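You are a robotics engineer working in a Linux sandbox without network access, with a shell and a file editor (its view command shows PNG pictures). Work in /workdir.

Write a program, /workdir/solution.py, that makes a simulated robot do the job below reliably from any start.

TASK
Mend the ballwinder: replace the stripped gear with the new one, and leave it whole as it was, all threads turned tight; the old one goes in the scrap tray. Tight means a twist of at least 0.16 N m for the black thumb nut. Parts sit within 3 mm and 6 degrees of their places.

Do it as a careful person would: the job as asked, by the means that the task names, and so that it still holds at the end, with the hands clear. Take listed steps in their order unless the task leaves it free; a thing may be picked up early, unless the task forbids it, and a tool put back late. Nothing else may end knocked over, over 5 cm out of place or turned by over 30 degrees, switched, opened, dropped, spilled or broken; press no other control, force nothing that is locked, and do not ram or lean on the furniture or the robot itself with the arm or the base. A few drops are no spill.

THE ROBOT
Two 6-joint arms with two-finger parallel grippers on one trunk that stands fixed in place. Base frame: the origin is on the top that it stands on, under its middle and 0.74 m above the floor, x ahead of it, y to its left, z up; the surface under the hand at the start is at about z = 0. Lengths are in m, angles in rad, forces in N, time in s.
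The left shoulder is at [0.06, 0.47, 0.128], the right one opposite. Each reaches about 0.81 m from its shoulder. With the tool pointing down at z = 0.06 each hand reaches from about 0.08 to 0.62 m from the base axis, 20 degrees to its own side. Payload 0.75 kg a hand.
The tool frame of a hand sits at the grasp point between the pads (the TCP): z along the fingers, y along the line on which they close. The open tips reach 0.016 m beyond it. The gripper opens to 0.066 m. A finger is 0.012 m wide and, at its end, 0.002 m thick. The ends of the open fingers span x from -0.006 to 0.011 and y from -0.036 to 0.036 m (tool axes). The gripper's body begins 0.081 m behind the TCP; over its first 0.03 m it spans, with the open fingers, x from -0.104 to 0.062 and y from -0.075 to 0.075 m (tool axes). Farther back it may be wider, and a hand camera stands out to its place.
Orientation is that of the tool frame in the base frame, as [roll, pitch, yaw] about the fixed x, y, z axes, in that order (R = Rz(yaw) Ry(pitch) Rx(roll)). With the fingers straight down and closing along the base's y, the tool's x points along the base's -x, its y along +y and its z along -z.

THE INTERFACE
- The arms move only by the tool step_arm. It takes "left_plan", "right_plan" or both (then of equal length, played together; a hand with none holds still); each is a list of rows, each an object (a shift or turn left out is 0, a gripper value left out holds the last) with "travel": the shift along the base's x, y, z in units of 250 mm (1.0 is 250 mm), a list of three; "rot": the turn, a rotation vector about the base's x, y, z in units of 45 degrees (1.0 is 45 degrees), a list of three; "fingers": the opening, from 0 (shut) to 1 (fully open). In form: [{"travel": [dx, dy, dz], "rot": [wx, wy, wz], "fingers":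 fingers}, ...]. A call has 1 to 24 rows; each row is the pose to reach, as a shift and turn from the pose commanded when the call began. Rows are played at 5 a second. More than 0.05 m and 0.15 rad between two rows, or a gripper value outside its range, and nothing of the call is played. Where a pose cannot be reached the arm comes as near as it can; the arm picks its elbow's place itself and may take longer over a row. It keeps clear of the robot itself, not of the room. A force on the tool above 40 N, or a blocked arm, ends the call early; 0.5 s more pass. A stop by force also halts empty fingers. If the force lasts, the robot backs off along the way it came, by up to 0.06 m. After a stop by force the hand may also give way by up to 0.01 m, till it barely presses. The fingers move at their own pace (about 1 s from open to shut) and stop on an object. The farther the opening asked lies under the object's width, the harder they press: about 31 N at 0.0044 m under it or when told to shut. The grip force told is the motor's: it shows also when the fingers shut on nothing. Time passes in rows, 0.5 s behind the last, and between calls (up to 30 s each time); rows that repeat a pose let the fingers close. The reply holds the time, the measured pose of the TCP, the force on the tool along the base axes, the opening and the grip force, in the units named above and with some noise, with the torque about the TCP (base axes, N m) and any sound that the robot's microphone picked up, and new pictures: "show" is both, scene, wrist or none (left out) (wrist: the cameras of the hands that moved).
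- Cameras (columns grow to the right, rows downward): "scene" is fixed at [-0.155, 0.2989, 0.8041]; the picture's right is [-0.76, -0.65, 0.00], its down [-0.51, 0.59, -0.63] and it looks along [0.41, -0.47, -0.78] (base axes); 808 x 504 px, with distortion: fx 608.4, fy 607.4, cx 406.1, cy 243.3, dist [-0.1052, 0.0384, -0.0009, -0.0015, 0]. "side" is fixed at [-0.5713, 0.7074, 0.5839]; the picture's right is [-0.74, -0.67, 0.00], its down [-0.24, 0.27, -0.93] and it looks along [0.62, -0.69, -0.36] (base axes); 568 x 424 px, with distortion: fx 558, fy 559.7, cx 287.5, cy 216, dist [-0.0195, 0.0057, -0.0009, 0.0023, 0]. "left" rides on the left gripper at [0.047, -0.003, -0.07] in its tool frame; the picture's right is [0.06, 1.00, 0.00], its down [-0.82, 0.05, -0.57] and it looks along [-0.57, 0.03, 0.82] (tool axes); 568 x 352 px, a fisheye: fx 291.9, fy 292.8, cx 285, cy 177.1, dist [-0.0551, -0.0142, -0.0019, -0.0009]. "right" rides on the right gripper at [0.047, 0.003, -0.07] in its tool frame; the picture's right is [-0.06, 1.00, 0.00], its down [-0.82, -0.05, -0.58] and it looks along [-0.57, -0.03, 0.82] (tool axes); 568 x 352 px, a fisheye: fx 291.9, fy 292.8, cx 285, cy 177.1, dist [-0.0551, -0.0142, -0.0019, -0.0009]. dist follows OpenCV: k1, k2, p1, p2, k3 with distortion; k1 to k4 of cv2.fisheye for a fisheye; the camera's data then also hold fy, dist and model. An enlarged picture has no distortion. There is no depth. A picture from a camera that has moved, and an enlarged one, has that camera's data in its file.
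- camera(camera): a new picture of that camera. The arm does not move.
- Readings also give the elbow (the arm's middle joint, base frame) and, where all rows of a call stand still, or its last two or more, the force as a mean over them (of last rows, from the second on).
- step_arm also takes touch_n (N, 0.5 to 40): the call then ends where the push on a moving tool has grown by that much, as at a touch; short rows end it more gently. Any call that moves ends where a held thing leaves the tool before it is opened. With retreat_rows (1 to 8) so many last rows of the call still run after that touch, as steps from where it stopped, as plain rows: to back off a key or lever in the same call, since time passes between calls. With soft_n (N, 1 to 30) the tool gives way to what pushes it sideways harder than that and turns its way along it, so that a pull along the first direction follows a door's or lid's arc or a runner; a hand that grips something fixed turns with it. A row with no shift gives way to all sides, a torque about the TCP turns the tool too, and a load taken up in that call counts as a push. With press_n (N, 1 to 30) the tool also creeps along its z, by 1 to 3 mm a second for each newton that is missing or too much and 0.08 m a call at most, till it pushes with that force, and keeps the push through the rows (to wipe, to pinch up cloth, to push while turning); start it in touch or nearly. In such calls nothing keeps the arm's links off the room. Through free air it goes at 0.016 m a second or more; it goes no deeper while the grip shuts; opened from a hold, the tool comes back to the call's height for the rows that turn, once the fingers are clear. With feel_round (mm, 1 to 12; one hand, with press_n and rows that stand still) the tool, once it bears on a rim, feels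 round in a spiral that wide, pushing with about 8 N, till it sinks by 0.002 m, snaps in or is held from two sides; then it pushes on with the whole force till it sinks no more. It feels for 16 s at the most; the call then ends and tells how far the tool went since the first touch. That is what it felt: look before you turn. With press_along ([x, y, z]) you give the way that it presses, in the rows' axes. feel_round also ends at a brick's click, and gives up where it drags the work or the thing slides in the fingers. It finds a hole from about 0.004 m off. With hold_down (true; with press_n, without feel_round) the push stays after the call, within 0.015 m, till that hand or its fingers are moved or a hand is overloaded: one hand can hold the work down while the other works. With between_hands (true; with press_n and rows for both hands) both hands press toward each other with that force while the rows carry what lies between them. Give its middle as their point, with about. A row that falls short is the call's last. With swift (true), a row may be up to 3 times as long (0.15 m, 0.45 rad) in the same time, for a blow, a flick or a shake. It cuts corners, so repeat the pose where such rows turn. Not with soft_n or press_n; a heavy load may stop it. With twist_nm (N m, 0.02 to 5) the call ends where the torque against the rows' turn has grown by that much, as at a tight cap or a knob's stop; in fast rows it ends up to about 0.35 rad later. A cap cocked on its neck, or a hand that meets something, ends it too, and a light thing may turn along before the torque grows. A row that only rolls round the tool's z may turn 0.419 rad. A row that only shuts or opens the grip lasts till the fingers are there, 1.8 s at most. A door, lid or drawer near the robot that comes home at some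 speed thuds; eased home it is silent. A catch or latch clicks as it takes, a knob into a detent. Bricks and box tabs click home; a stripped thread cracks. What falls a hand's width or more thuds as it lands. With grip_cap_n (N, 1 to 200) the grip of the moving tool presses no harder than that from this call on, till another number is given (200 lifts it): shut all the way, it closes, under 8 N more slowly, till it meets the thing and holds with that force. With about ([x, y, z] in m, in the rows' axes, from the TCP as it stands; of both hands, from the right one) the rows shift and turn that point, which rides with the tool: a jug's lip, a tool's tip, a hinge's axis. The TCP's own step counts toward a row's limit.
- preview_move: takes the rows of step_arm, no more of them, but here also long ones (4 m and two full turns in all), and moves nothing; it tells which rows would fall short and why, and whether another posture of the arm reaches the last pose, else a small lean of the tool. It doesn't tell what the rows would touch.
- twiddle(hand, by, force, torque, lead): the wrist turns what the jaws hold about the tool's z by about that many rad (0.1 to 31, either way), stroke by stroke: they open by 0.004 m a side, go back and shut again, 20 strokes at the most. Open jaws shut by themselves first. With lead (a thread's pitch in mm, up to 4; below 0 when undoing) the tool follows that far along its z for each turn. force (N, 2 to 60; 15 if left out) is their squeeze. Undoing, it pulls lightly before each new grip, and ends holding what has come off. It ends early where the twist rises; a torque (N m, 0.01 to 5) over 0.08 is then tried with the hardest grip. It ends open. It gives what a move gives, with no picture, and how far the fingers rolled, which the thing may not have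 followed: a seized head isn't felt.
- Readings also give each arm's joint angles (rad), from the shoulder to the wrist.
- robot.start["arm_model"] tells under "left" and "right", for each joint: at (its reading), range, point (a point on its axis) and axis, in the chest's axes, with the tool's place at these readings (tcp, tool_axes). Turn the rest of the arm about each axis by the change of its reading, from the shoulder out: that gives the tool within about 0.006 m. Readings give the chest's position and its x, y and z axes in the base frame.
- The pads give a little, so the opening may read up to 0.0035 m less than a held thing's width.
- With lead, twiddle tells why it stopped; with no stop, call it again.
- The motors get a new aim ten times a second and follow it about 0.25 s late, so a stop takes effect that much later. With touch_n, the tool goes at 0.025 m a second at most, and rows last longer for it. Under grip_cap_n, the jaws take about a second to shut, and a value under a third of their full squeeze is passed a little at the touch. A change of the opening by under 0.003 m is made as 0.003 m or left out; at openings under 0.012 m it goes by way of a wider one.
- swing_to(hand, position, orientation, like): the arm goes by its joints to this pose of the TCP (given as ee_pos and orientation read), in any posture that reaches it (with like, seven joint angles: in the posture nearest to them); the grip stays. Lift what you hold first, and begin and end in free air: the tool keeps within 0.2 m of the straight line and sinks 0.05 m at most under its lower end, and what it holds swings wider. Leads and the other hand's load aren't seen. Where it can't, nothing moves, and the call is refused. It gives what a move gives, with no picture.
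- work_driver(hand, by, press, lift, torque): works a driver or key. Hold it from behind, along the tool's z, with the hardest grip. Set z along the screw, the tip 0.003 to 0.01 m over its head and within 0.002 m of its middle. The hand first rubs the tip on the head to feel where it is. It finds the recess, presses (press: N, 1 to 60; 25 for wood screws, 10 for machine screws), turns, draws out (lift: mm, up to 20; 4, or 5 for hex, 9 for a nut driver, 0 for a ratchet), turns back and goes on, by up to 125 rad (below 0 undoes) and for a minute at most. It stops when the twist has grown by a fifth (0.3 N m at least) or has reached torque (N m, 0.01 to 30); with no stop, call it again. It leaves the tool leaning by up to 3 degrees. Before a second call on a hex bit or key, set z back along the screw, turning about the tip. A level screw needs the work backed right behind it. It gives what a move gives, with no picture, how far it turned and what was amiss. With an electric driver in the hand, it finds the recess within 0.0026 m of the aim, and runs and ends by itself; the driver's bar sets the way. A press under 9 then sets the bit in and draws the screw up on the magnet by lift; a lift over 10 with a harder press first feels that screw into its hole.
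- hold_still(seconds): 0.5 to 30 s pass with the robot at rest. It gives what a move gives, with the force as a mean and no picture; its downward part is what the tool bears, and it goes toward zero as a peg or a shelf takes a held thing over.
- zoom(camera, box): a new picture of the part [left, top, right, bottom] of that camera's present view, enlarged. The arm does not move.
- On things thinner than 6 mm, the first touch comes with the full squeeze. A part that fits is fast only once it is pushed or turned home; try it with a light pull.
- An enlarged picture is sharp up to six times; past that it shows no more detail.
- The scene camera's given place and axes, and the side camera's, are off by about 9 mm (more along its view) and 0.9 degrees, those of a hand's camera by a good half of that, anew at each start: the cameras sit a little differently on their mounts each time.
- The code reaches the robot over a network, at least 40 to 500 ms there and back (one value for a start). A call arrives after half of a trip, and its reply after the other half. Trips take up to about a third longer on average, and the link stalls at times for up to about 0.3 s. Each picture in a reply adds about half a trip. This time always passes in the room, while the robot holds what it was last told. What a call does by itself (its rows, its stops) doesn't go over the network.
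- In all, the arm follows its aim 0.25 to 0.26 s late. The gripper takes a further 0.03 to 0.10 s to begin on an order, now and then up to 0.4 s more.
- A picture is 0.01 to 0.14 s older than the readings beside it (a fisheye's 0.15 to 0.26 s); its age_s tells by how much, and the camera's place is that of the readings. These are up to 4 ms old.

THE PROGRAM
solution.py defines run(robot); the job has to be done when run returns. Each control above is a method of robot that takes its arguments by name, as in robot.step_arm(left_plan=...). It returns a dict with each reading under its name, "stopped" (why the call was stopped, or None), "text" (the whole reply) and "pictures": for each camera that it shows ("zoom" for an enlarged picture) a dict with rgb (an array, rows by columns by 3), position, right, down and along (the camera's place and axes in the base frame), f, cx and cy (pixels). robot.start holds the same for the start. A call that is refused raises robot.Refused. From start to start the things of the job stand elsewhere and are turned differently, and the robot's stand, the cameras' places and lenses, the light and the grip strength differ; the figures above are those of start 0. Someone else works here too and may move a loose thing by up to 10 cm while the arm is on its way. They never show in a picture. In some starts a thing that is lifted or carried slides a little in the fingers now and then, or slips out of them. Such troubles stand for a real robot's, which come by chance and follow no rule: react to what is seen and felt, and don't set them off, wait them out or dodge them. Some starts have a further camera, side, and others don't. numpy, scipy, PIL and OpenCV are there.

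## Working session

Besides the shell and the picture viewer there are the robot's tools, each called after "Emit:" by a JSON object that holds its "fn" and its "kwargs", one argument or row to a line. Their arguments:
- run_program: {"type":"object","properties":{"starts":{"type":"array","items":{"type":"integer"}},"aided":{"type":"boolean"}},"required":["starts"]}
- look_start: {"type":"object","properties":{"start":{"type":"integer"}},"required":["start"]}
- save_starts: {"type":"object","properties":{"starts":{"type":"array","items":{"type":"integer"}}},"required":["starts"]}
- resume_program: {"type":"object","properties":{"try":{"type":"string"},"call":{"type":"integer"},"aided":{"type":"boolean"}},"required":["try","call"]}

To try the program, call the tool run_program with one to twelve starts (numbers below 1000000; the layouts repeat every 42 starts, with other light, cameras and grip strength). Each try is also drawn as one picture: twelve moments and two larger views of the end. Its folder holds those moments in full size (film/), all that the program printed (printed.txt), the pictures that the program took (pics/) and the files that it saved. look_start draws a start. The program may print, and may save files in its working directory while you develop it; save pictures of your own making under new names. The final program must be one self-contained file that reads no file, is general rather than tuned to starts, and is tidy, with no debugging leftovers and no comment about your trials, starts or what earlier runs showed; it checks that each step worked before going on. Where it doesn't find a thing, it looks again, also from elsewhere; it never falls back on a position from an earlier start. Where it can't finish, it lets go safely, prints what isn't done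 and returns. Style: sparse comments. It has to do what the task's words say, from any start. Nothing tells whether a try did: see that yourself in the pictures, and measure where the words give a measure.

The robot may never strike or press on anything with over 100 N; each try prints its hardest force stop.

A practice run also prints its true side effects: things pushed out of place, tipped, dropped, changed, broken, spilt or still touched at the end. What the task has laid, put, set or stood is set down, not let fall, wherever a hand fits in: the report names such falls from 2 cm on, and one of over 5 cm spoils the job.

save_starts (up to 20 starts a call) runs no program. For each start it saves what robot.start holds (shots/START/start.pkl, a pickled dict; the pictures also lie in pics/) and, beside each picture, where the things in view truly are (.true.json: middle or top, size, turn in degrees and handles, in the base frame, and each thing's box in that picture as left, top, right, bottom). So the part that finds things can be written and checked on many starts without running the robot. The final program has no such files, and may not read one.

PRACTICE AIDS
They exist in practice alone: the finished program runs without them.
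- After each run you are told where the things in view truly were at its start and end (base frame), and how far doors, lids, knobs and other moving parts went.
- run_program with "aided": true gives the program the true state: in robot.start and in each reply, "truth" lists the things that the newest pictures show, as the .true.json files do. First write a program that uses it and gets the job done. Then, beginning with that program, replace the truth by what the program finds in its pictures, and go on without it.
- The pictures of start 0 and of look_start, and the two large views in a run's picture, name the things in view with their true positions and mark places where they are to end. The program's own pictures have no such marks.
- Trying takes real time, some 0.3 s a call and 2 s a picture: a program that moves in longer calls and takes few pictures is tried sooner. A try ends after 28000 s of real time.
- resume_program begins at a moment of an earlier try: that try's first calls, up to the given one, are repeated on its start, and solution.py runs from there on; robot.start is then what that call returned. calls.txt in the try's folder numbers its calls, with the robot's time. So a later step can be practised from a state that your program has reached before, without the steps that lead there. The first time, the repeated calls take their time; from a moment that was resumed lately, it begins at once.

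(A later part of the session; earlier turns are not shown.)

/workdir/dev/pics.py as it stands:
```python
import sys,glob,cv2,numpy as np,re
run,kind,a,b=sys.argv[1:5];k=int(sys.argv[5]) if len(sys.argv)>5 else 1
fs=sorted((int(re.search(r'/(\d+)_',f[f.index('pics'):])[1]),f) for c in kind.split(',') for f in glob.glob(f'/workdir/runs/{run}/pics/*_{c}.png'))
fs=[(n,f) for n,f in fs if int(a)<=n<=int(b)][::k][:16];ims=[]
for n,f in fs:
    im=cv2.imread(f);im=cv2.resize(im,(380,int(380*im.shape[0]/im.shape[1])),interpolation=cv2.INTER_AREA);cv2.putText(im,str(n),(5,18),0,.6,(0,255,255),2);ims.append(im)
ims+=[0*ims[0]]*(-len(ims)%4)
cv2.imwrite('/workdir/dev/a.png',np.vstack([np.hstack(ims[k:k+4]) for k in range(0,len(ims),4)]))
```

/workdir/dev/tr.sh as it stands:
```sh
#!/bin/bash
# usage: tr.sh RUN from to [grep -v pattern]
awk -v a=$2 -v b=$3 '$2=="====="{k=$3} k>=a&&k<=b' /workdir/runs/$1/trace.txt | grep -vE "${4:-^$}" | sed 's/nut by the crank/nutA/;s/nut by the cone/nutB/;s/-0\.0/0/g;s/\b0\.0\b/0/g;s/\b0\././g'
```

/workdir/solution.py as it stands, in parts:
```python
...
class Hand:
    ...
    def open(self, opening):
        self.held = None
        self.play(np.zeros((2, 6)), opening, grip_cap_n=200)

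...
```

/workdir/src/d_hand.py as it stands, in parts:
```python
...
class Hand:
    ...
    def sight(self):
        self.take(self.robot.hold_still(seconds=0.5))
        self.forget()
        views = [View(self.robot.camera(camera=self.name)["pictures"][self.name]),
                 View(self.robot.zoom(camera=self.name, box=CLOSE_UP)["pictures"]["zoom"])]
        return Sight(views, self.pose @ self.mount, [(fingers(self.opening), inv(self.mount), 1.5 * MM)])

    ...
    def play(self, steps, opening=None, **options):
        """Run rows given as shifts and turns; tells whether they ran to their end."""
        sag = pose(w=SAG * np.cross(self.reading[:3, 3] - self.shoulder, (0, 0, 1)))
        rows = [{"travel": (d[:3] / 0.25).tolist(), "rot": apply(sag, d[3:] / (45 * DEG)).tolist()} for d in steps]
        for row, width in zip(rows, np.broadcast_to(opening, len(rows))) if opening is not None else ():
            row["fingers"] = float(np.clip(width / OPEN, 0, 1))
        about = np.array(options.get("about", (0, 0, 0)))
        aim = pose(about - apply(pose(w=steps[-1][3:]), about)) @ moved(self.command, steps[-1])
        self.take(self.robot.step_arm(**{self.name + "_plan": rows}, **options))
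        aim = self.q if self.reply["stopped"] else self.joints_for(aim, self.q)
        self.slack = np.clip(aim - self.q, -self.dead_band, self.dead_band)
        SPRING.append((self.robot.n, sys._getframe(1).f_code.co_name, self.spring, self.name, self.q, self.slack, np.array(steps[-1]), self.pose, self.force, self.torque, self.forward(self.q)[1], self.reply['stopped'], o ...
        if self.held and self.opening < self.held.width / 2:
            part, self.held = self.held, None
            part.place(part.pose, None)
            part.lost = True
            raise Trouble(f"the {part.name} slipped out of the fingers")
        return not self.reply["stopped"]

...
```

View /workdir/dev/a.png

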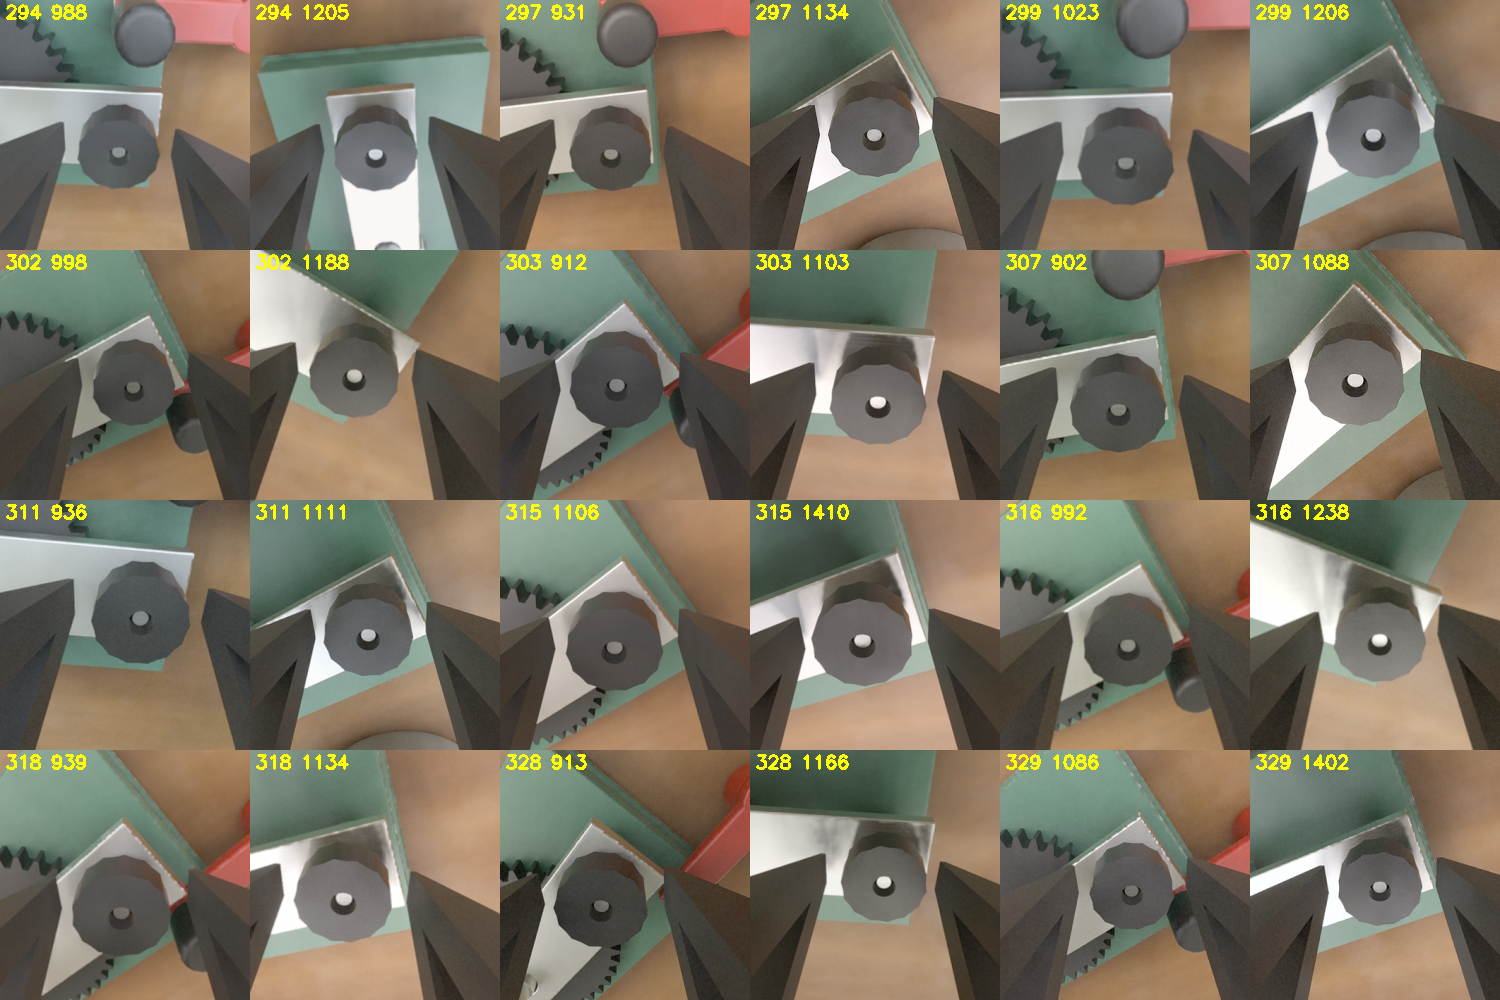

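```bash
cd /workdir && awk '$2>425 && $2<560' runs/061_start315/calls.txt | tr '\n' ';' | sed 's/ s / /g; s/step_arm/st/g; s/hold_still/h/g; s/camera/c/g'; python3 dev/pics.py 061_start315 right,left 365 470 1
```

```text
352 426.7 st;353 427.9 st;354 429.1 h;355 429.3 c;356 429.6 zoom;357 431.4 st;358 433.0 st;359 434.2 st;360 435.3 st;361 436.2 st;362 438.3 st;363 440.7 st;364 441.8 st;365 443.0 h;366 443.2 c;367 443.5 zoom;368 445.6 st;369 446.7 st;370 447.9 h;371 448.1 c;372 448.4 zoom;373 450.9 st;374 452.1 h;375 452.3 c;376 452.7 zoom;377 453.9 st;378 455.4 st;379 456.3 st;380 457.2 st;381 458.2 st;382 459.1 st;383 460.0 st;384 460.9 st;385 461.8 st;386 462.8 st;387 463.7 st;388 464.7 st;389 465.6 st;390 466.5 st;391 467.4 st;392 468.3 st;393 469.2 st;394 470.1 st;395 471.1 st;396 472.0 st;397 472.9 st;398 473.8 st;399 474.8 st;400 475.6 st;401 476.6 st;402 477.4 st;403 478.4 st;404 479.3 st;405 480.2 st;406 481.1 st;407 482.1 st;408 483.0 st;409 483.9 st;410 484.9 st;411 485.8 st;412 486.7 st;413 487.7 st;414 488.6 st;415 489.6 st;416 490.5 st;417 491.5 st;418 492.4 st;419 493.3 st;420 494.3 st;421 495.2 st;422 496.1 st;423 497.0 st;424 498.0 st;425 498.9 st;426 499.8 st;427 500.7 st;428 501.6 st;429 502.5 st;430 503.5 st;431 504.4 st;432 505.3 st;433 506.3 st;434 507.2 st;435 508.1 st;436 509.1 st;437 509.9 st;438 510.9 st;439 511.8 st;440 512.7 st;441 513.7 st;442 514.6 st;443 515.5 st;444 516.4 st;445 517.3 st;446 518.2 st;447 519.1 st;448 520.0 st;449 521.0 st;450 522.0 st;451 522.9 st;452 523.8 st;453 524.7 st;454 525.6 st;455 526.5 st;456 527.5 st;457 528.4 st;458 529.3 st;459 530.2 st;460 531.2 st;461 532.1 st;462 533.0 st;463 533.9 st;464 534.8 st;465 535.8 st;466 536.7 st;467 537.6 st;468 538.5 st;469 539.5 st;470 540.6 st;471 541.5 st;472 543.1 st;473 547.3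 st;474 548.8 st;475 550.0 h;476 550.2 c;477 550.6 zoom;478 555.6 st;479 557.0 st;480 558.8 st;
```

View /workdir/dev/a.png

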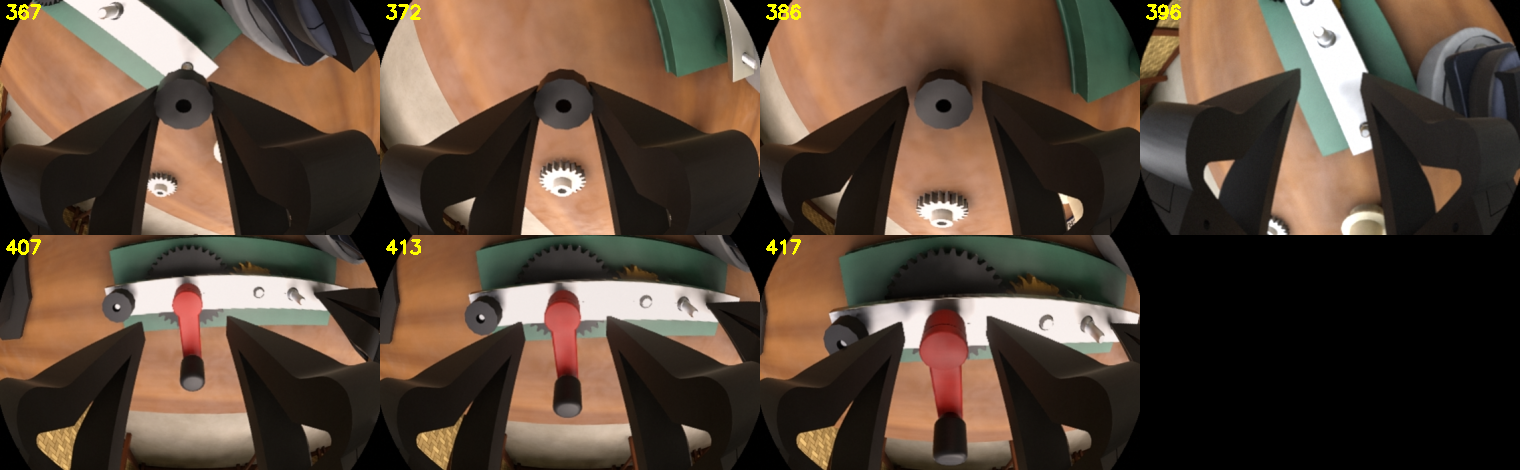

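```bash
cd /workdir && cat src/e_bench.py
```

```text
from d_hand import *  # BUILD
from devlog import *  # BUILD


# ---------------------------------------------------------------- the bench: what lies where, and ways between

BODY = np.array([(0.06, y, *post) for y in (-0.47, 0.47) for post in ((0.02, 0.105), (0.28, 0.06))]
                + [(0, 0, 0.1, 0.047)] + [(-0.28 * (z - 0.09), 0, z, 0.042) for z in np.arange(0.12, 0.6, 0.03)])


def clearance(T, balls, posts):
    """The least distance between balls that ride on T and upright posts (x, y, top, r)."""
    d = apply(T, balls[:, :3])[:, None] - posts[:, :3]
    aside, above = np.hypot(d[..., 0], d[..., 1]) - posts[:, 3], d[..., 2]
    distance = np.where((aside > 0) & (above > 0), np.hypot(aside, above), np.maximum(aside, above))
    return (distance - balls[:, 3:]).min()


class Bench:
    def __init__(self, robot):
        self.robot, self.belief = robot, Belief()
        self.winder = Winder(self.belief)
        self.hands = [Hand(robot, name, self.belief) for name in ("left", "right")]
        self.parts = make_parts()
        (self.base, self.train, self.tray, self.cone, self.crank, *self.nuts,
         self.bridge, self.old, self.new) = self.parts
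        self.cameras = {name: View(picture).stated for name, picture in robot.start["pictures"].items()
                        if name in ("scene", "side")}
        for part in (self.base, self.train, self.cone, self.crank, *self.nuts, self.bridge, self.old):
            part.parent, part.local, part.fast = self.winder, part.home, True
        self.body = Part("robot", "black", robot_shape())
        self.body.place(np.eye(4), None)
        self.base.lost, self.work, self.outward = True, None, 0
        self.mishaps = Trouble, robot.Refused, ValueError, cv2.error
        self.setbacks, self.chance = 0, np.random.default_rng(0)
        self.bare, self.leaflet = np.zeros(GRID.shape[:2], bool), np.zeros((0, 4))

    def others(self, *parts):
        return [p for p in self.parts if p.local is not None and not p.lost and p not in parts]

    def fixed_sights(self):
        for name, camera in self.cameras.items():
            yield Sight([View(self.robot.camera(camera=name)["pictures"][name])], camera)

    def align(self, sight, frame, cover):
        """Fit a shift of the frame that carries the camera and one of the winder; the bridge has a little play."""
        marks = [p for p in (self.base, self.bridge, *self.nuts) if p.parent is self.winder and p is not self.work]
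        winder, mount, screens = self.winder.pose, inv(frame) @ sight.camera, sight.hiding(self.others(*marks))
        cover = block_diag(cover, np.diag([0.4 * MM, 0.4 * MM, 0.2 * DEG]) ** 2)

        def layout(x):
            T = inv(moved(frame, x[:6]) @ mount) @ moved(winder, np.r_[x[6:8], 0, 0, 0, x[8]])
            return [(p.shape, T @ (flat(*x[9:11], 0, x[11]) @ p.home if p is self.bridge else p.home)) for p in marks]

        x, cover, score = fit(sight.views, layout, seek(sight.view, layout, cover, screens), cover, screens)
        return x[:9], cover[:9, :9], score

    def look(self, hand):
        """A hand's pictures; where they show the winder, hand and winder are placed anew by them."""
        sight, belief = hand.sight(), self.belief
        sight.shows_winder = False
        if self.work is not self.cone and self.setbacks < 2:
            self.miss(sight, [self.cone])
        in_view = sample(sight.open_pixels(), sight.pixels(apply(self.winder.pose, self.base.dots))).mean()
        if self.base.lost or in_view < 0.12:
            trace(self, "look", hand, sight, "no winder")  # DEV
            return sight
        belief.loosen(self.winder.block, [0.5 * MM, 0.5 * MM, 0.2 * DEG])
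        B = np.r_[hand.error_basis(hand.q), np.eye(len(belief.mean))[self.winder.block]]
        tries = []
        for slid in (0, 12):
            doubt = np.array([MM, MM, 0.3 * DEG]) * slid
            x, cover, score = self.align(sight, hand.pose, B @ belief.cover @ B.T + np.diag(np.pad(doubt, (6, 0)) ** 2))
            tries.append((score - 0.004 * slid, x, cover, doubt))
            if score > 0.62:
                break
        score, x, cover, doubt = max(tries, key=lambda m: m[0])
        if score > 0.4:
            belief.loosen(self.winder.block, doubt)
            belief.learn(B, x, cover)
            sight.camera, sight.shows_winder = hand.pose @ hand.mount, True
        trace(self, "look", hand, sight, fg(x[:6]), f(x[6:] / [MM, MM, DEG]), *["%.2f" % t[0] for t in tries])  # DEV
        return sight

    def locate(self, sight, part, sigma, least=0.42):
        others = self.others(part, self.tray)
        frame = part.parent.pose if part.parent in self.hands else flat(*part.pose[:3, 3], yaw_of(part.pose))
        score, T = sight.match(part, part.pose, sigma, others, frame)
        share = sight.share(part.tone, part, T, others)
        score += 0.1 * (share > 0.85 and not part.parent)
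        found = score > least and share > (0.2 if score > 0.62 else 0.3) and not part.sunk(T)
        trace(self, "locate", part, T, "%.2f %.2f" % (score, share), found)  # DEV
        if found:
            part.place(T, part.parent)
        return found

    def check_face(self, sight, part):
        """A nut that seems upright is upside down if the wall of its boss shows on top."""
        if part in self.nuts and part.parent is not self.winder and tilt_of(part.pose) < 25 * DEG:
            if sight.band(apply(part.pose, 2 * part.middle), 3 * MM, 11 * MM) > 0.24:
                part.local = part.local @ pose(2 * part.middle, (np.pi, 0, 0))

    def refined(self, sight, part, T):
        """Edge scores and poses of a loose part that seems to be at T; on the winder it is higher and may lean."""
        middle = apply(T, part.middle)
        frame, ray = flat(*middle, yaw_of(T)), (sight.camera[:3, 3] - middle) / (sight.camera[2, 3] - middle[2])
        perched = self.footprint([self.base], 0.03)[cell_of(middle)]
        leans = (10, 10) if perched or part is self.crank else (0.3 if part is self.bridge else 2, 2)
        cover = np.diag(sigmas([3, 3, 1], [*leans, 8]) ** 2)
        for way in (0.015 * ray, 0.06 * np.ptp(part.corners[:, 0]) * T[:3, 0]) @ frame[:3, :3] if perched else ():
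            cover[:3, :3] += np.outer(way, way)
        others = self.others(part, self.tray)
        for lift in np.arange(4 if perched else 1) * 0.013:
            up = pose(lift * ray)
            score, fine = sight.match(part, up @ T, cover, others, up @ frame)
            score *= not part.sunk(fine)
            yield score * (0.6 + 0.4 * sight.exposed(part, fine, others)), fine if score > 0.35 else T

    def guesses(self, sight, part, tilts, near=None, within=0.25):
        """The poses that a loose part may have by this picture, best first: (edge score, contrast, pose)."""
        found, known = [], [self.body, *self.others(part, self.base, self.tray)]
        table = grown(np.uint8(self.bare), 20) | (near is None)
        for tilt in tilts:
            for contrast, T in sight.spot(part, part.rests(tilt), known, near, within)[:10]:
                if contrast > 0.6 and table[cell_of(apply(T, part.middle))]:
                    score, T = max(self.refined(sight, part, T), key=lambda m: m[0])
                    found.append((score, contrast, T))
        return sorted(found, key=lambda m: -m[0] - m[1] / 2)

    def pick_out(self, sight, part):
        """Search a picture for a part that stands on the table."""
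        for score, contrast, T in self.guesses(sight, part, part.tilts[:1]):
            trace(self, "spot", part, T, "%.2f %.2f" % (contrast, score))  # DEV
            if contrast > 0.85 and (part is self.tray or contrast > 1.15 or contrast + score > 1.55):
                part.place(T, None)
                return True
        return False

    def hover(self, p, height, hand=None):
        """Bring a hand to look at a point, with the fingers at least this high over it; None if it can't."""
        hand = hand or min(self.hands, key=lambda h: h.reach(pose(p)))
        self.make_room(hand)
        for rise in height + np.array([0, 0.03, 0.06, 0.1]):
            poses = [down(p + (0, 0, rise), hand.bearing(p) + roll) @ pose((rise / 2, 0, 0))
                     for roll in np.arange(-2.5, 2.6, 0.5)]
            index, room = self.roomiest(hand, poses, OPEN)
            if room > 0.01 and -0.1 < poses[index][0, 3] < 0.4:
                self.travel(hand, poses[index], OPEN)
                return hand

    def lookouts(self, near):
        """Pictures from the fixed cameras, then from hands that go and look, the nearest places first."""
        for hand in self.hands:
            if hand.pose[2, 3] < 0.23:
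                self.rest(hand)
        yield from self.fixed_sights()
        y = self.winder.pose[1, 3]
        places = [np.array([x, np.clip(y + dy, -0.22, 0.22), 0])
                  for dy in (0, 0.14, -0.14, 0.3, -0.3) for x in (0.08, 0.24)]
        for p in sorted(places, key=lambda p: norm(p - near)):
            if hand := self.hover(p, 0.17):
                yield self.look(hand)

    def inspect(self, part, p):
        """Go and see whether and how the part lies near p, or has dropped on its pins."""
        last, self.work = part.pose, part
        part.lost, part.parked = True, False
        for height, within, least in ((0.125, 0.16, 0.75), (0.06, 0.05, 0.9)):
            hand = self.hover(p, height)
            if not hand:
                break
            sight = self.look(hand)
            for other in self.others(part):
                if not other.parent and norm((other.centre - p)[:2]) < 0.07:
                    self.locate(sight, other, sigmas([15, 15, 1], [1, 1, 8]), 0.6)
            found = self.guesses(sight, part, part.tilts, p, within)
            for score, contrast, T in found[:3]:  # DEV
                trace(self, "spot", part, T, "tilt %.0f %.2f %.2f" % (tilt_of(T) / DEG, contrast, score))  # DEV
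            score, contrast, T = found[0] if found else (0, 0, last)
            part.parent, part.local = self.winder, raised(part.home, 3 * MM)
            sigma = sigmas([0.5, 0.5, 5], [1, 1, 1 if part is self.bridge else 8])
            if part in (self.cone, self.crank):  # they hang askew till they are pressed home
                sigma = sigmas([1.5, 1.5, 5], [5, 5, 15])
            part.lost = False
            if not self.locate(sight, part, sigma, max(score - 0.05, 0.5)):
                part.lost = score + contrast / 2 < least
                part.place(last if part.lost else T, None)
            if part.lost:
                break
            self.check_face(sight, part)
            p = part.centre
        part.fast &= part.lost or part.parent is self.winder
        self.work = None
        return not part.lost

    def find(self, part):
        near = part.centre * (1, 1, 0)
        if part is self.tray:
            part.lost = not any(self.pick_out(sight, part) for sight in self.lookouts(near))
        elif not self.inspect(part, near):
            for sight in self.lookouts(near):
                found = self.guesses(sight, part, part.tilts, near, 0.4)
                if found and self.inspect(part, apply(found[0][2], part.middle)):
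                    break
        if part.lost:
            raise Trouble(f"the {part.name} is nowhere to be seen")

    def miss(self, sight, parts):
        """Mark as lost those of the loose parts in whose place bare wood shows."""
        for part in parts:
            if part in self.others() and not part.parent:
                part.lost = sight.share("wood", part, part.pose) - sight.share(part.tone, part, part.pose) > 0.68
                d = sight.share("wood", part, part.pose) - sight.share(part.tone, part, part.pose)  # DEV
                trace(self, "wood", part.name, "%.2f" % d, "GONE" * int(part.lost)) if d > 0.1 else 0  # DEV

    def find_winder(self):
        riders = [p for p in (self.cone, self.crank, *self.nuts, self.train) if p.parent is self.winder][:4]
        for sight in self.lookouts(self.winder.pose[:3, 3]):
            found = [(contrast + np.mean([sight.share(p.tone, p, W @ p.home) for p in riders]), W)
                     for contrast, T in sight.spot(self.base, spins(36)[:18], [])[:8]
                     for W in (T @ turn for turn in spins(2)) if W[0, 1] * self.outward >= 0]
            score, W = max(found, key=lambda m: m[0], default=(0, None))
            trace(self, "winder", *["%.2f" % m[0] for m in sorted(found, key=lambda m: -m[0])[::4]])  # DEV
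            if score > 0.95:
                break
        else:
            raise Trouble("the ballwinder is nowhere to be seen")
        self.base.lost = False
        self.belief.loosen(self.winder.block, [10 * MM, 10 * MM, 2 * DEG], 0)
        self.belief.mean[self.winder.block] = *W[:2, 3], yaw_of(W)
        cover = np.diag(np.r_[sigmas(0.1, 0.01), 6 * MM, 6 * MM, 4 * DEG] ** 2)
        self.belief.mean[self.winder.block] += self.align(sight, sight.camera, cover)[0][6:]

    def survey(self):
        for hand in self.hands:
            hand.go(self.resting(hand, aside=False), opening=OPEN)
        for hand in self.hands:
            for views in (hand.sight().views, [View(self.robot.start["pictures"][hand.name])]):
                mount = find_mount(views, hand.opening, hand.stated_mount)
                if mount is not None:
                    hand.mount = mount
                    break
            else:
                raise Trouble(f"the {hand.name} camera doesn't show its fingers")
        self.find_winder()
        fixed, sights = list(self.fixed_sights()), [self.look(hand) for hand in self.hands]
        for hand in self.hands:
            end = min((nut.pose for nut in self.nuts), key=hand.reach)
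            self.hover(end[:3, 3], 0.14, hand)
            sights.append(self.look_at_winder(hand))
            self.rest(hand)
        for name, sight in zip(self.cameras, fixed):
            x, _, score = self.align(sight, sight.camera, np.diag(np.r_[sigmas(9, 0.9), [1e-4] * 3] ** 2))
            trace(self, "camera", name, fg(x[:6]), "%.2f" % score)  # DEV
            if score > 0.4:
                sight.camera = self.cameras[name] = moved(sight.camera, x[:6])
        self.map_table(sights + fixed[:1])
        for part in (self.tray, self.new):
            if not any(self.pick_out(sight, part) for sight in chain(sights, fixed, self.lookouts(self.cone.centre))):
                raise Trouble(f"the {part.name} is nowhere to be seen")

    def look_at_winder(self, hand):
        """Look, from higher up if need be, till the winder is recognised."""
        start = hand.pose
        for rise in (0, 0.03, 0.07, 0.12):
            if rise:
                hand.go(raised(start, rise))
                self.belief.loosen(self.winder.block, [rise / 8, rise / 8, rise])
            sight = self.look(hand)
            if sight.shows_winder:
                return sight
        self.base.lost = True
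        raise Trouble("the ballwinder can't be made out")

    def footprint(self, parts, margin):
        mask = np.zeros(GRID.shape[:2], np.uint8)
        for part in parts:
            cells = np.transpose(cell_of(apply(part.pose, part.corners))[::-1])
            cv2.fillConvexPoly(mask, cv2.convexHull(np.int32(cells)), 1)
        return grown(mask, round(margin / CELL)) > 0

    def map_table(self, sights):
        """Where bare wood shows, and posts for the leaflet, which leans away from the winder."""
        wood = np.max([sight.plan("wood") for sight in sights], 0) > 0.5
        self.bare = cv2.medianBlur(np.uint8(wood), 5) > 0
        elsewhere = ~self.bare & ~self.footprint([self.base], 0.02) & (np.linalg.norm(GRID, axis=-1) > 0.08)
        print_ = np.max([sight.plan("green") for sight in sights], 0) > 0.7
        sheet = GRID[::4, ::4][(elsewhere & (grown(np.uint8(print_ & elsewhere), 15) > 0))[::4, ::4]]
        if len(sheet):
            away = sheet - self.winder.pose[:3, 3]
            foot = min(away, key=norm)
            sheet[:, 2] = np.clip(2 * (away @ foot / norm(foot) - norm(foot)), 0, 0.25) + 0.02
            self.leaflet = np.pad(sheet, ((0, 0), (0, 1)), constant_values=0.008)

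    def free_place(self, hand, part, rests, *grips):
        """Where on bare table the held part can lie in one of these ways, with room for this grip and the others."""
        free = self.bare & ~self.footprint(self.others(part), CELL) & (np.linalg.norm(GRID, axis=-1) > 0.075)
        room = cv2.distanceTransform(np.uint8(free), cv2.DIST_L2, 5) * CELL
        margin = {self.cone: 0.05, self.bridge: 0.025}.get(part, 0.035)
        home = apply(self.winder.pose, part.home[:3, 3] * (1, 1, 0))
        cells = GRID[::2, ::2].reshape(-1, 3)
        reach = np.linalg.norm(cells[:, :2] - hand.shoulder[:2], axis=1)
        cells = cells[(cells[:, 0] > -0.01) & (cells[:, 0] < home[0] + 0.12) & (reach > 0.19) & (reach < 0.5)]
        merit = np.minimum([room[cell_of(cells[:, None] + apply(T, part.dots))].min(1) for T in rests], margin)
        merit -= 0.04 * np.linalg.norm(cells - home, axis=1)
        balls, posts = hand.balls(part.width + 0.02)[:HAND], self.posts(hand)
        best, most = None, -np.inf
        for _ in range(600):
            i, j = np.unravel_index(merit.argmax(), merit.shape)
            if merit[i, j] <= max(most, 0):
                break
            T = pose(cells[j]) @ rests[i]
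            tools = [T @ grip for grip in (inv(part.local), *grips)]
            total = merit[i, j] - max(3 * max(0.015 - clearance(U, balls, posts), 0) + hand.strain(U) for U in tools)
            if total > most and all(hand.reaches([U]) for U in tools):
                best, most = T, total
            merit[i, np.linalg.norm(cells - cells[j], axis=1) < 0.03] = 0
        if most < -0.02:
            raise Trouble(f"there is no room to put the {part.name} down")
        trace(self, "place", part.name, f(best[:2, 3] / MM), "%.0f %.0f" % (yaw_of(best) / DEG, most / MM))  # DEV
        return best

    def posts(self, hand, *but):
        dots = [np.pad(apply(p.pose, p.dots), ((0, 0), (0, 1))) for p in self.others(hand.held, *but)]
        other, = (h for h in self.hands if h is not hand)
        balls = other.balls(other.opening)
        tops = apply(other.pose, balls[:, :3]) + balls[:, 3:] * (0, 0, 1)
        return np.vstack([BODY, self.leaflet, np.c_[tops, balls[:, 3]], *dots])

    def roomiest(self, hand, poses, opening, *but):
        """The index of the pose within reach that has most room, less the arm's strain, and that figure.

        After setbacks chance has a say, so that the same poor choice isn't made again.
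        """
        balls, posts = hand.balls(opening)[:HAND], self.posts(hand, *but)
        rooms = np.array([min(clearance(T, balls, posts), 0.025) - hand.strain(T) for T in poses])
        order = np.argsort(self.chance.normal(-rooms, max(self.setbacks - 1, 0) * 2 * MM))
        return next(((i, rooms[i]) for i in order if hand.reaches([poses[i]])), (0, -1))

    def route(self, hand, goal, opening):
        """Poses of a low way from above the hand to above the goal that keeps clear of things."""
        start = hand.pose
        turn = hand.roll(goal) - hand.roll(start) + wrap(hand.bearing(goal[:3, 3]) - hand.bearing(start[:3, 3]))
        way = gap(start, moved(goal, np.r_[0, 0, 0, 0, 0, -turn]))
        balls, posts = hand.balls(opening), np.r_[self.posts(hand), [(0, 0, 0.012, 1)]]
        if not hand.held and self.cone.local is not None and not self.cone.parent:
            posts = np.r_[posts, [(*self.cone.centre[:2], 0.09, 0.13)]]  # someone may move it meanwhile
        first, last = (max(clearance(T, balls, posts), 4 * MM) for T in (start, goal))
        length = norm(way[:2]) + 0.05 * abs(turn)
        ways = []
        for level in min(way[2], 0) + np.array([0, 0.02, 0.04, 0.06, 0.09, 0.12, 0.16, 0.2]):
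            for bow in ((0, 0), (0.04, 0), (-0.04, 0), (0.09, 0), (0, hand.shoulder[1] / 5)):
                for begin, end in ((0, 1), (0, 0.4), (0.6, 1)):
                    heights = max(level, 0), max(level, way[2])
                    cost = heights[0] + heights[1] / 2 + norm(bow) / 2 + 0.01 * (begin - end)
                    ways.append((cost, heights, bow, begin, end))
        best, least = None, np.inf
        for cost, heights, bow, begin, end in sorted(ways):
            count = int(max((norm(way[:2]) + 2 * norm(bow)) / 0.015, abs(turn) / (end - begin) / 0.2)) + 3
            poses, lack = [], 0
            for s in np.linspace(0, 1, count):
                across = s * way[:2] + np.sin(np.pi * s) * np.array(bow)
                T = moved(start, np.r_[across, np.interp(s, (0, 1), heights), s * way[3:]])
                poses.append(moved(T, np.r_[0, 0, 0, 0, 0, turn * ramp(s, begin, end)]))
                wanted = min(0.018, first + s * length / 3, last + (1 - s) * length / 3)
                lack = max(lack, wanted - clearance(poses[-1], balls, posts))
                if cost + 20 * lack >= least:
                    break
            else:
                cost += 20 * lack + 0.5 * sum(not hand.reaches(some) for some in (poses[:1], poses[:0:-3]))
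                if cost < least:
                    best, least = poses, cost
                    worst = lack  # DEV
        trace(self, "route", hand.name, f(goal[:3, 3] / MM), "roll %.1f lack %.0f z" % (hand.roll(goal), worst / MM), f([best[0][2, 3] / MM, best[-1][2, 3] / MM]))  # DEV
        return best

    def travel(self, hand, goal, opening=None):
        corners = [hand.pose, *self.route(hand, goal, opening or hand.opening), goal]
        legs = [gap(a, b) for a, b in zip(corners, corners[1:])]
        rows = np.cumsum([0] + [max(norm(d[:2]) / 0.03, abs(d[2]) / 0.02, norm(d[3:]) / 0.135, 1e-6) for d in legs])
        marks = np.interp(np.linspace(0, rows[-1], int(rows[-1]) + 2), rows, np.arange(len(rows)))[:-1]
        poses = [moved(corners[int(m)], legs[int(m)] * (m % 1)) for m in marks]
        for i in range(0, len(poses) - 1, 20):
            leg = poses[i + 1:i + 21]
            if not hand.play([gap(poses[i], T) for T in leg], opening) or norm(gap(hand.pose, leg[-1])[:3]) > 0.04:
                raise Trouble(f"the {hand.name} arm was stopped on its way")
        hand.go(goal, opening=opening)

    def resting(self, hand, aside=True):
        side = np.sign(hand.shoulder[1])
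        p = (0.21, 0.38 * side, 0.26) if aside else (0.14, 0.29 * side, 0.25)
        return down(p, hand.bearing(p) - 0.19 * side, -0.3)

    def rest(self, hand):
        try:
            if norm(gap(hand.pose, self.resting(hand))[:3]) > 0.03:
                self.travel(hand, self.resting(hand))
        except Trouble:
            if hand.pose[2, 3] < 0.19:
                raise
            hand.swing(self.resting(hand))

    def make_room(self, hand=None):
        for other in self.hands:
            if other is not hand:
                self.rest(other)
```

```bash
cd /workdir && awk '$1>468 && $1<560' runs/061_start315/calls.txt | tr '\n' ';' | sed 's/ s / /g; s/step_arm/st/g; s/hold_still/h/g; s/camera/c/g'; ls runs/061_start315/pics | grep -E "^(5|6)[0-9][0-9]_.*png" | grep -v zoom | head -30 | tr '\n' ' '; python3 dev/pics.py 061_start315 right,left 410 620 1
```

```text
469 539.5 st;470 540.6 st;471 541.5 st;472 543.1 st;473 547.3 st;474 548.8 st;475 550.0 h;476 550.2 c;477 550.6 zoom;478 555.6 st;479 557.0 st;480 558.8 st;481 561.0 st;482 562.2 st;483 562.4 c;484 564.6 st;485 565.7 st;486 566.9 h;487 567.1 c;488 567.4 zoom;489 572.1 st;490 573.2 st;491 574.4 h;492 574.6 c;493 575.0 zoom;494 577.6 c;495 580.1 st;496 581.4 st;497 582.5 h;498 582.8 c;499 583.1 zoom;500 585.2 st;501 586.4 h;502 586.6 c;503 586.9 zoom;504 588.9 st;505 589.9 st;506 591.1 h;507 591.3 c;508 591.6 zoom;509 592.8 st;510 593.7 st;511 594.7 st;512 595.6 st;513 597.0 st;514 598.7 st;515 599.9 h;516 600.1 c;517 600.4 zoom;518 602.2 st;519 604.9 st;520 606.7 st;521 608.0 st;522 609.2 h;523 609.4 c;524 609.7 zoom;525 610.9 st;526 611.9 st;527 613.6 st;528 616.4 st;529 617.3 st;530 618.6 st;531 621.4 st;532 622.6 h;533 622.8 c;534 623.1 zoom;535 625.1 st;536 628.1 st;537 629.8 st;538 632.6 st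;539 633.8 h;540 634.0 c;541 634.3 zoom;542 636.3 st;543 639.2 st;544 640.6 st;545 643.3 st;546 644.6 h;547 644.8 c;548 645.1 zoom;549 646.3 st;550 647.2 st;551 649.1 st;552 652.1 st;553 653.4 st;554 656.2 st;555 657.4 h;556 657.6 c;557 657.9 zoom;558 659.9 st;559 662.7 st;522_right.png 529_scene.png 533_right.png 538_right.png 540_scene.png 544_right.png 548_right.png 553_right.png 562_right.png 570_right.png 580_right.png 587_right.png 595_right.png 604_right.png 611_right.png 621_right.png 636_right.png 646_right.png 658_right.png 666_right.png 671_right.png 684_right.png 687_scene.png 691_right.png 695_right.png 
```

View /workdir/dev/a.png

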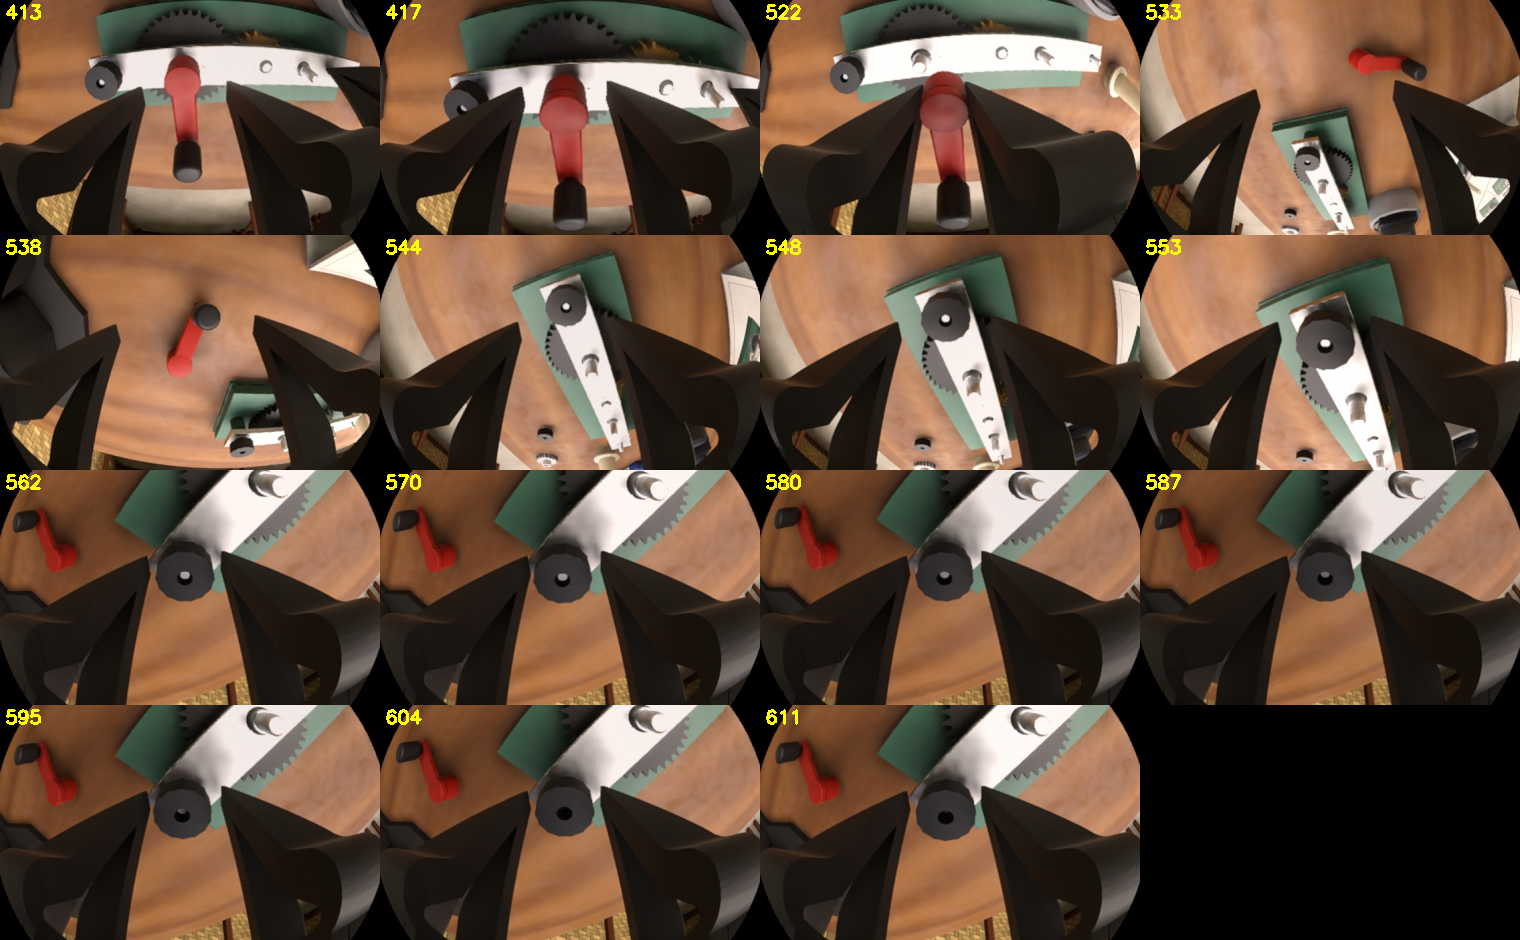

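```bash
cd /workdir && cat dev/stub.py && cp dev/stub.py solution.py && python3 - <<'EOF'
import glob
for r in sorted(glob.glob('/workdir/runs/061*')):
    L=[l.split() for l in open(r+'/calls.txt')];runs=[];k=0
    for l in L:
        if l[3]=='step_arm':k+=1
        else:
            if k>25:runs.append((int(l[0]),k))
            k=0
    print(r[-3:],runs,[l for l in L if l[3] not in('step_arm','zoom','camera','hold_still')])
EOF
```

```text
import sys; sys.path.insert(0,'/workdir/dev')
from drive import *
def run(robot): drive(robot)
294 [] []
297 [] []
299 [] []
302 [] []
303 [] []
307 [] []
311 [] []
315 [(475, 98)] []
316 [(414, 28)] []
318 [] []
328 [] []
329 [(488, 98)] []
```

Emit:
{"fn": "run_program", "kwargs": {
  "starts": [315,329],
  "aided": true
}}

```text
start 315: the program ran to its end; ended at 1707 s after 1482 calls; force stops 1, the hardest at 40 N; side effects: none; picture: runs/062_start315/film.png
truly, at the start (base frame, m): large drive gear middle [0.11, -0.147, 0.035], turned 90.0 degrees; spindle pinion middle [0.11, -0.059, 0.035], turned 90.0 degrees; new gear middle [0.239, 0.097, 0.01], turned -23.0 degrees; bridge plate middle [0.11, -0.1, 0.042], turned 90.0 degrees; black thumb nut middle [0.11, -0.2, 0.052], turned 90.0 degrees; black thumb nut middle [0.11, 0.0, 0.052], turned 90.0 degrees; ballwinder crank middle [0.131, -0.147, 0.073], turned 90.0 degrees; winding cone middle [0.11, -0.059, 0.094], turned 90.0 degrees; stripped gear middle [0.11, -0.091, 0.028], turned 90.0 degrees; scrap tray top [0.06, 0.256, 0.004], turned 53.0 degrees; ballwinder base middle [0.11, -0.1, 0.029], turned 90.0 degrees; scrap tray middle [0.06, 0.256, 0.013], turned 53.0 degrees
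truly, at the end (base frame, m): large drive gear middle [0.105, -0.153, 0.035], turned 92.0 degrees; spindle pinion middle [0.097, -0.066, 0.035], turned 80.0 degrees; new gear middle [0.1, -0.098, 0.028], turned -52.0 degrees; bridge plate middle [0.101, -0.106, 0.042], turned 95.0 degrees; black thumb nut middle [0.109, -0.207, 0.052], turned -144.0 degrees; black thumb nut middle [0.093, -0.007, 0.052], turned -135.0 degrees; ballwinder crank middle [0.126, -0.152, 0.073], turned 95.0 degrees; winding cone middle [0.097, -0.066, 0.094], turned -44.0 degrees; stripped gear middle [0.06, 0.254, 0.014], turned 110.0 degrees; scrap tray top [0.06, 0.256, 0.004], turned 53.0 degrees; scrap tray middle [0.06, 0.256, 0.013], turned 53.0 degrees; ballwinder base middle [0.101, -0.107, 0.029], turned 95.0 degrees
Setback: the nut by the cone came off its stud.
Setback: the left arm was stopped on its way.
ALL DONE
real 2352

start 329: the program ran to its end; ended at 1377 s after 1439 calls; force stops 0; side effects: none; picture: runs/062_start329/film.png
truly, at the start (base frame, m): large drive gear middle [0.11, -0.147, 0.035], turned 90.0 degrees; spindle pinion middle [0.11, -0.059, 0.035], turned 90.0 degrees; new gear middle [0.249, -0.006, 0.01], turned 31.0 degrees; bridge plate middle [0.11, -0.1, 0.042], turned 90.0 degrees; black thumb nut middle [0.11, -0.2, 0.052], turned 90.0 degrees; black thumb nut middle [0.11, 0.0, 0.052], turned 90.0 degrees; ballwinder crank middle [0.131, -0.147, 0.073], turned 90.0 degrees; winding cone middle [0.11, -0.059, 0.094], turned 90.0 degrees; stripped gear middle [0.11, -0.091, 0.028], turned 90.0 degrees; scrap tray top [0.047, 0.232, 0.004], turned -147.0 degrees; ballwinder base middle [0.11, -0.1, 0.029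], turned 90.0 degrees; scrap tray middle [0.047, 0.232, 0.013], turned -147.0 degrees
truly, at the end (base frame, m): large drive gear middle [0.104, -0.153, 0.035], turned 96.0 degrees; spindle pinion middle [0.097, -0.065, 0.035], turned 79.0 degrees; new gear middle [0.1, -0.097, 0.028], turned 64.0 degrees; bridge plate middle [0.1, -0.106, 0.042], turned 94.0 degrees; black thumb nut middle [0.108, -0.206, 0.052], turned -92.0 degrees; black thumb nut middle [0.093, -0.007, 0.052], turned 105.0 degrees; ballwinder crank middle [0.125, -0.152, 0.073], turned 95.0 degrees; winding cone middle [0.097, -0.065, 0.094], turned -40.0 degrees; stripped gear middle [0.048, 0.229, 0.014], turned 81.0 degrees; scrap tray top [0.047, 0.232, 0.004], turned -147.0 degrees; scrap tray middle [0.047, 0.232, 0.013], turned -147.0 degrees; ballwinder base middle [0.101, -0.107, 0.029], turned 94.0 degrees
Setback: the nut by the cone came off its stud.
ALL DONE
real 1989
```

```bash
cd /workdir && cp dev/built_061.py solution.py && grep -n "=====" runs/062_start315/trace.txt | cut -c1-160; dev/tr.sh 062_start315 3 3 "sink|look|locate" | cut -c1-170 | head -50
```

```text
1:0 ===== 0 survey the table t=0 real=0
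16:33 ===== 1 take off the cone t=37 real=37
56:105 ===== 2 take off the nut by the cone t=122 real=174
173:345 ===== 3 take off the crank t=412 real=556
286:483 ===== 4 take off the nut by the crank t=558 real=838
368:631 ===== 5 take off the bridge t=740 real=1065
400:683 ===== 6 scrap the stripped gear t=792 real=1120
444:745 ===== 7 fit the new gear t=868 real=1208
483:806 ===== 8 fit the bridge t=929 real=1279
518:860 ===== 9 tighten the nut by the crank t=984 real=1349
613:1019 ===== 10 tighten the nut by the cone t=1186 real=1630
766:1312 ===== 11 fit the crank t=1537 real=2112
809:1383 ===== 12 fit the cone t=1610 real=2215
872:1479 ===== 13 move the hands clear t=1702 real=2348
345 ===== 3 take off the crank t=412 real=556
346 route left [98.7 -30.1 88.1] roll 2.7 lack 0 z [262.8 128.1]
356 route right [108.9 -151.8 126.0] roll -1.3 lack 0 z [259.9 126.0]
366 wood cone .12 
370 hand round r tip [-46.8 .1 53.7] ax [-.1 0] roll -1.3 F [0 .3 3.0] Tz 03 op 38.7
371 hand shut r tip [-46.8 .4 52.5] ax [-.1 .1] roll -1.3 F [.3 1.8 2.1] Tz .06 op 18.7
372 !! step_arm left hand out of reach, approached as far as the arm can: row 1 (row 1: the arm would meet the robot's body; short by .006 m and .017 rad)
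373 !! step_arm left hand out of reach, approached as far as the arm can: row 1 (row 1: the arm would meet the robot's body; short by .007 m and .017 rad)
374 !! step_arm left hand out of reach, approached as far as the arm can: row 1 (row 1: the arm would meet the robot's body; short by .009 m and .017 rad)
375 !! step_arm left hand out of reach, approached as far as the arm can: row 1 (row 1: the arm would meet the robot's body; short by .008 m and .017 rad)
376 !! step_arm left hand out of reach, approached as far as the arm can: row 1 (row 1: the arm would meet the robot's body; short by .009 m and .017 rad)
377 !! step_arm left hand out of reach, approached as far as the arm can: row 1 (row 1: the arm would meet the robot's body; short by .007 m and .017 rad)
378 !! step_arm left hand out of reach, approached as far as the arm can: row 1 (row 1: the arm would meet the robot's body; short by .008 m and .017 rad)
379 !! step_arm left hand out of reach, approached as far as the arm can: row 1 (row 1: the arm would meet the robot's body; short by .009 m and .017 rad)
379 hand push l tip [64.8 .5 47.6] ax [2.5 -27.5] roll 2.7 F [0 3.5 11.4] Tz .02 op 0
379 hand up r tip [-46.8 .4 52.5] ax [-.1 .1] roll -1.3 F [.3 1.8 2.1] Tz .06 op 18.7
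380 !! step_arm left hand out of reach, approached as far as the arm can: row 1 (row 1: the arm would meet the robot's body; short by .007 m and .017 rad)
381 !! step_arm left hand out of reach, approached as far as the arm can: row 1 (row 1: the arm would meet the robot's body; short by .009 m and .017 rad)
382 !! step_arm left hand out of reach, approached as far as the arm can: row 1 (row 1: the arm would meet the robot's body; short by .007 m and .017 rad)
383 !! step_arm left hand out of reach, approached as far as the arm can: row 1 (row 1: the arm would meet the robot's body; short by .008 m and .017 rad)
384 !! step_arm left hand out of reach, approached as far as the arm can: row 1 (row 1: the arm would meet the robot's body; short by .008 m and .017 rad)
385 !! step_arm left hand out of reach, approached as far as the arm can: row 1 (row 1: the arm would meet the robot's body; short by .008 m and .017 rad)
386 !! step_arm left hand out of reach, approached as far as the arm can: row 1 (row 1: the arm would meet the robot's body; short by .008 m and .017 rad)
387 !! step_arm left hand out of reach, approached as far as the arm can: row 1 (row 1: the arm would meet the robot's body; short by .009 m and .017 rad)
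388 hand up r tip [-46.9 .5 52.5] ax [-.2 -.1] roll -1.3 F [-1.5 -1.6 -3.1] Tz .04 op 18.7
389 !! step_arm left hand out of reach, approached as far as the arm can: row 1 (row 1: the arm would meet the robot's body; short by .008 m and .017 rad)
390 !! step_arm left hand out of reach, approached as far as the arm can: row 1 (row 1: the arm would meet the robot's body; short by .009 m and .017 rad)
391 !! step_arm left hand out of reach, approached as far as the arm can: row 1 (row 1: the arm would meet the robot's body; short by .008 m and .017 rad)
392 !! step_arm left hand out of reach, approached as far as the arm can: row 1 (row 1: the arm would meet the robot's body; short by .008 m and .017 rad)
393 !! step_arm left hand out of reach, approached as far as the arm can: row 1 (row 1: the arm would meet the robot's body; short by .009 m and .017 rad)
394 !! step_arm left hand out of reach, approached as far as the arm can: row 1 (row 1: the arm would meet the robot's body; short by .008 m and .017 rad)
395 !! step_arm left hand out of reach, approached as far as the arm can: row 1 (row 1: the arm would meet the robot's body; short by .009 m and .017 rad)
396 !! step_arm left hand out of reach, approached as far as the arm can: row 1 (row 1: the arm would meet the robot's body; short by .009 m and .017 rad)
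397 hand up r tip [-46.9 .5 53.4] ax [-.2 -.1] roll -1.3 F [-.5 -1.3 -3.0] Tz 04 op 18.7
398 !! step_arm left hand out of reach, approached as far as the arm can: row 1 (row 1: the arm would meet the robot's body; short by .008 m and .017 rad)
399 !! step_arm left hand out of reach, approached as far as the arm can: row 1 (row 1: the arm would meet the robot's body; short by .007 m and .017 rad)
400 !! step_arm left hand out of reach, approached as far as the arm can: row 1 (row 1: the arm would meet the robot's body; short by .009 m and .017 rad)
401 !! step_arm left hand out of reach, approached as far as the arm can: row 1 (row 1: the arm would meet the robot's body; short by .007 m and .017 rad)
402 !! step_arm left hand out of reach, approached as far as the arm can: row 1 (row 1: the arm would meet the robot's body; short by .009 m and .017 rad)
403 !! step_arm left hand out of reach, approached as far as the arm can: row 1 (row 1: the arm would meet the robot's body; short by .008 m and .017 rad)
404 !! step_arm left hand out of reach, approached as far as the arm can: row 1 (row 1: the arm would meet the robot's body; short by .009 m and .017 rad)
405 !! step_arm left hand out of reach, approached as far as the arm can: row 1 (row 1: the arm would meet the robot's body; short by .008 m and .017 rad)
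406 hand up r tip [-46.9 .5 53.4] ax [-.2 -.2] roll -1.3 F [-1.5 .1 -3.6] Tz .01 op 18.7
407 !! step_arm left hand out of reach, approached as far as the arm can: row 1 (row 1: the arm would meet the robot's body; short by .009 m and .017 rad)
408 !! step_arm left hand out of reach, approached as far as the arm can: row 1 (row 1: the arm would meet the robot's body; short by .009 m and .017 rad)
409 !! step_arm left hand out of reach, approached as far as the arm can: row 1 (row 1: the arm would meet the robot's body; short by .008 m and .017 rad)
410 !! step_arm left hand out of reach, approached as far as the arm can: row 1 (row 1: the arm would meet the robot's body; short by .009 m and .017 rad)
411 !! step_arm left hand out of reach, approached as far as the arm can: row 1 (row 1: the arm would meet the robot's body; short by .008 m and .017 rad)
412 !! step_arm left hand out of reach, approached as far as the arm can: row 1 (row 1: the arm would meet the robot's body; short by .008 m and .017 rad)
413 !! step_arm left hand out of reach, approached as far as the arm can: row 1 (row 1: the arm would meet the robot's body; short by .007 m and .017 rad)
```

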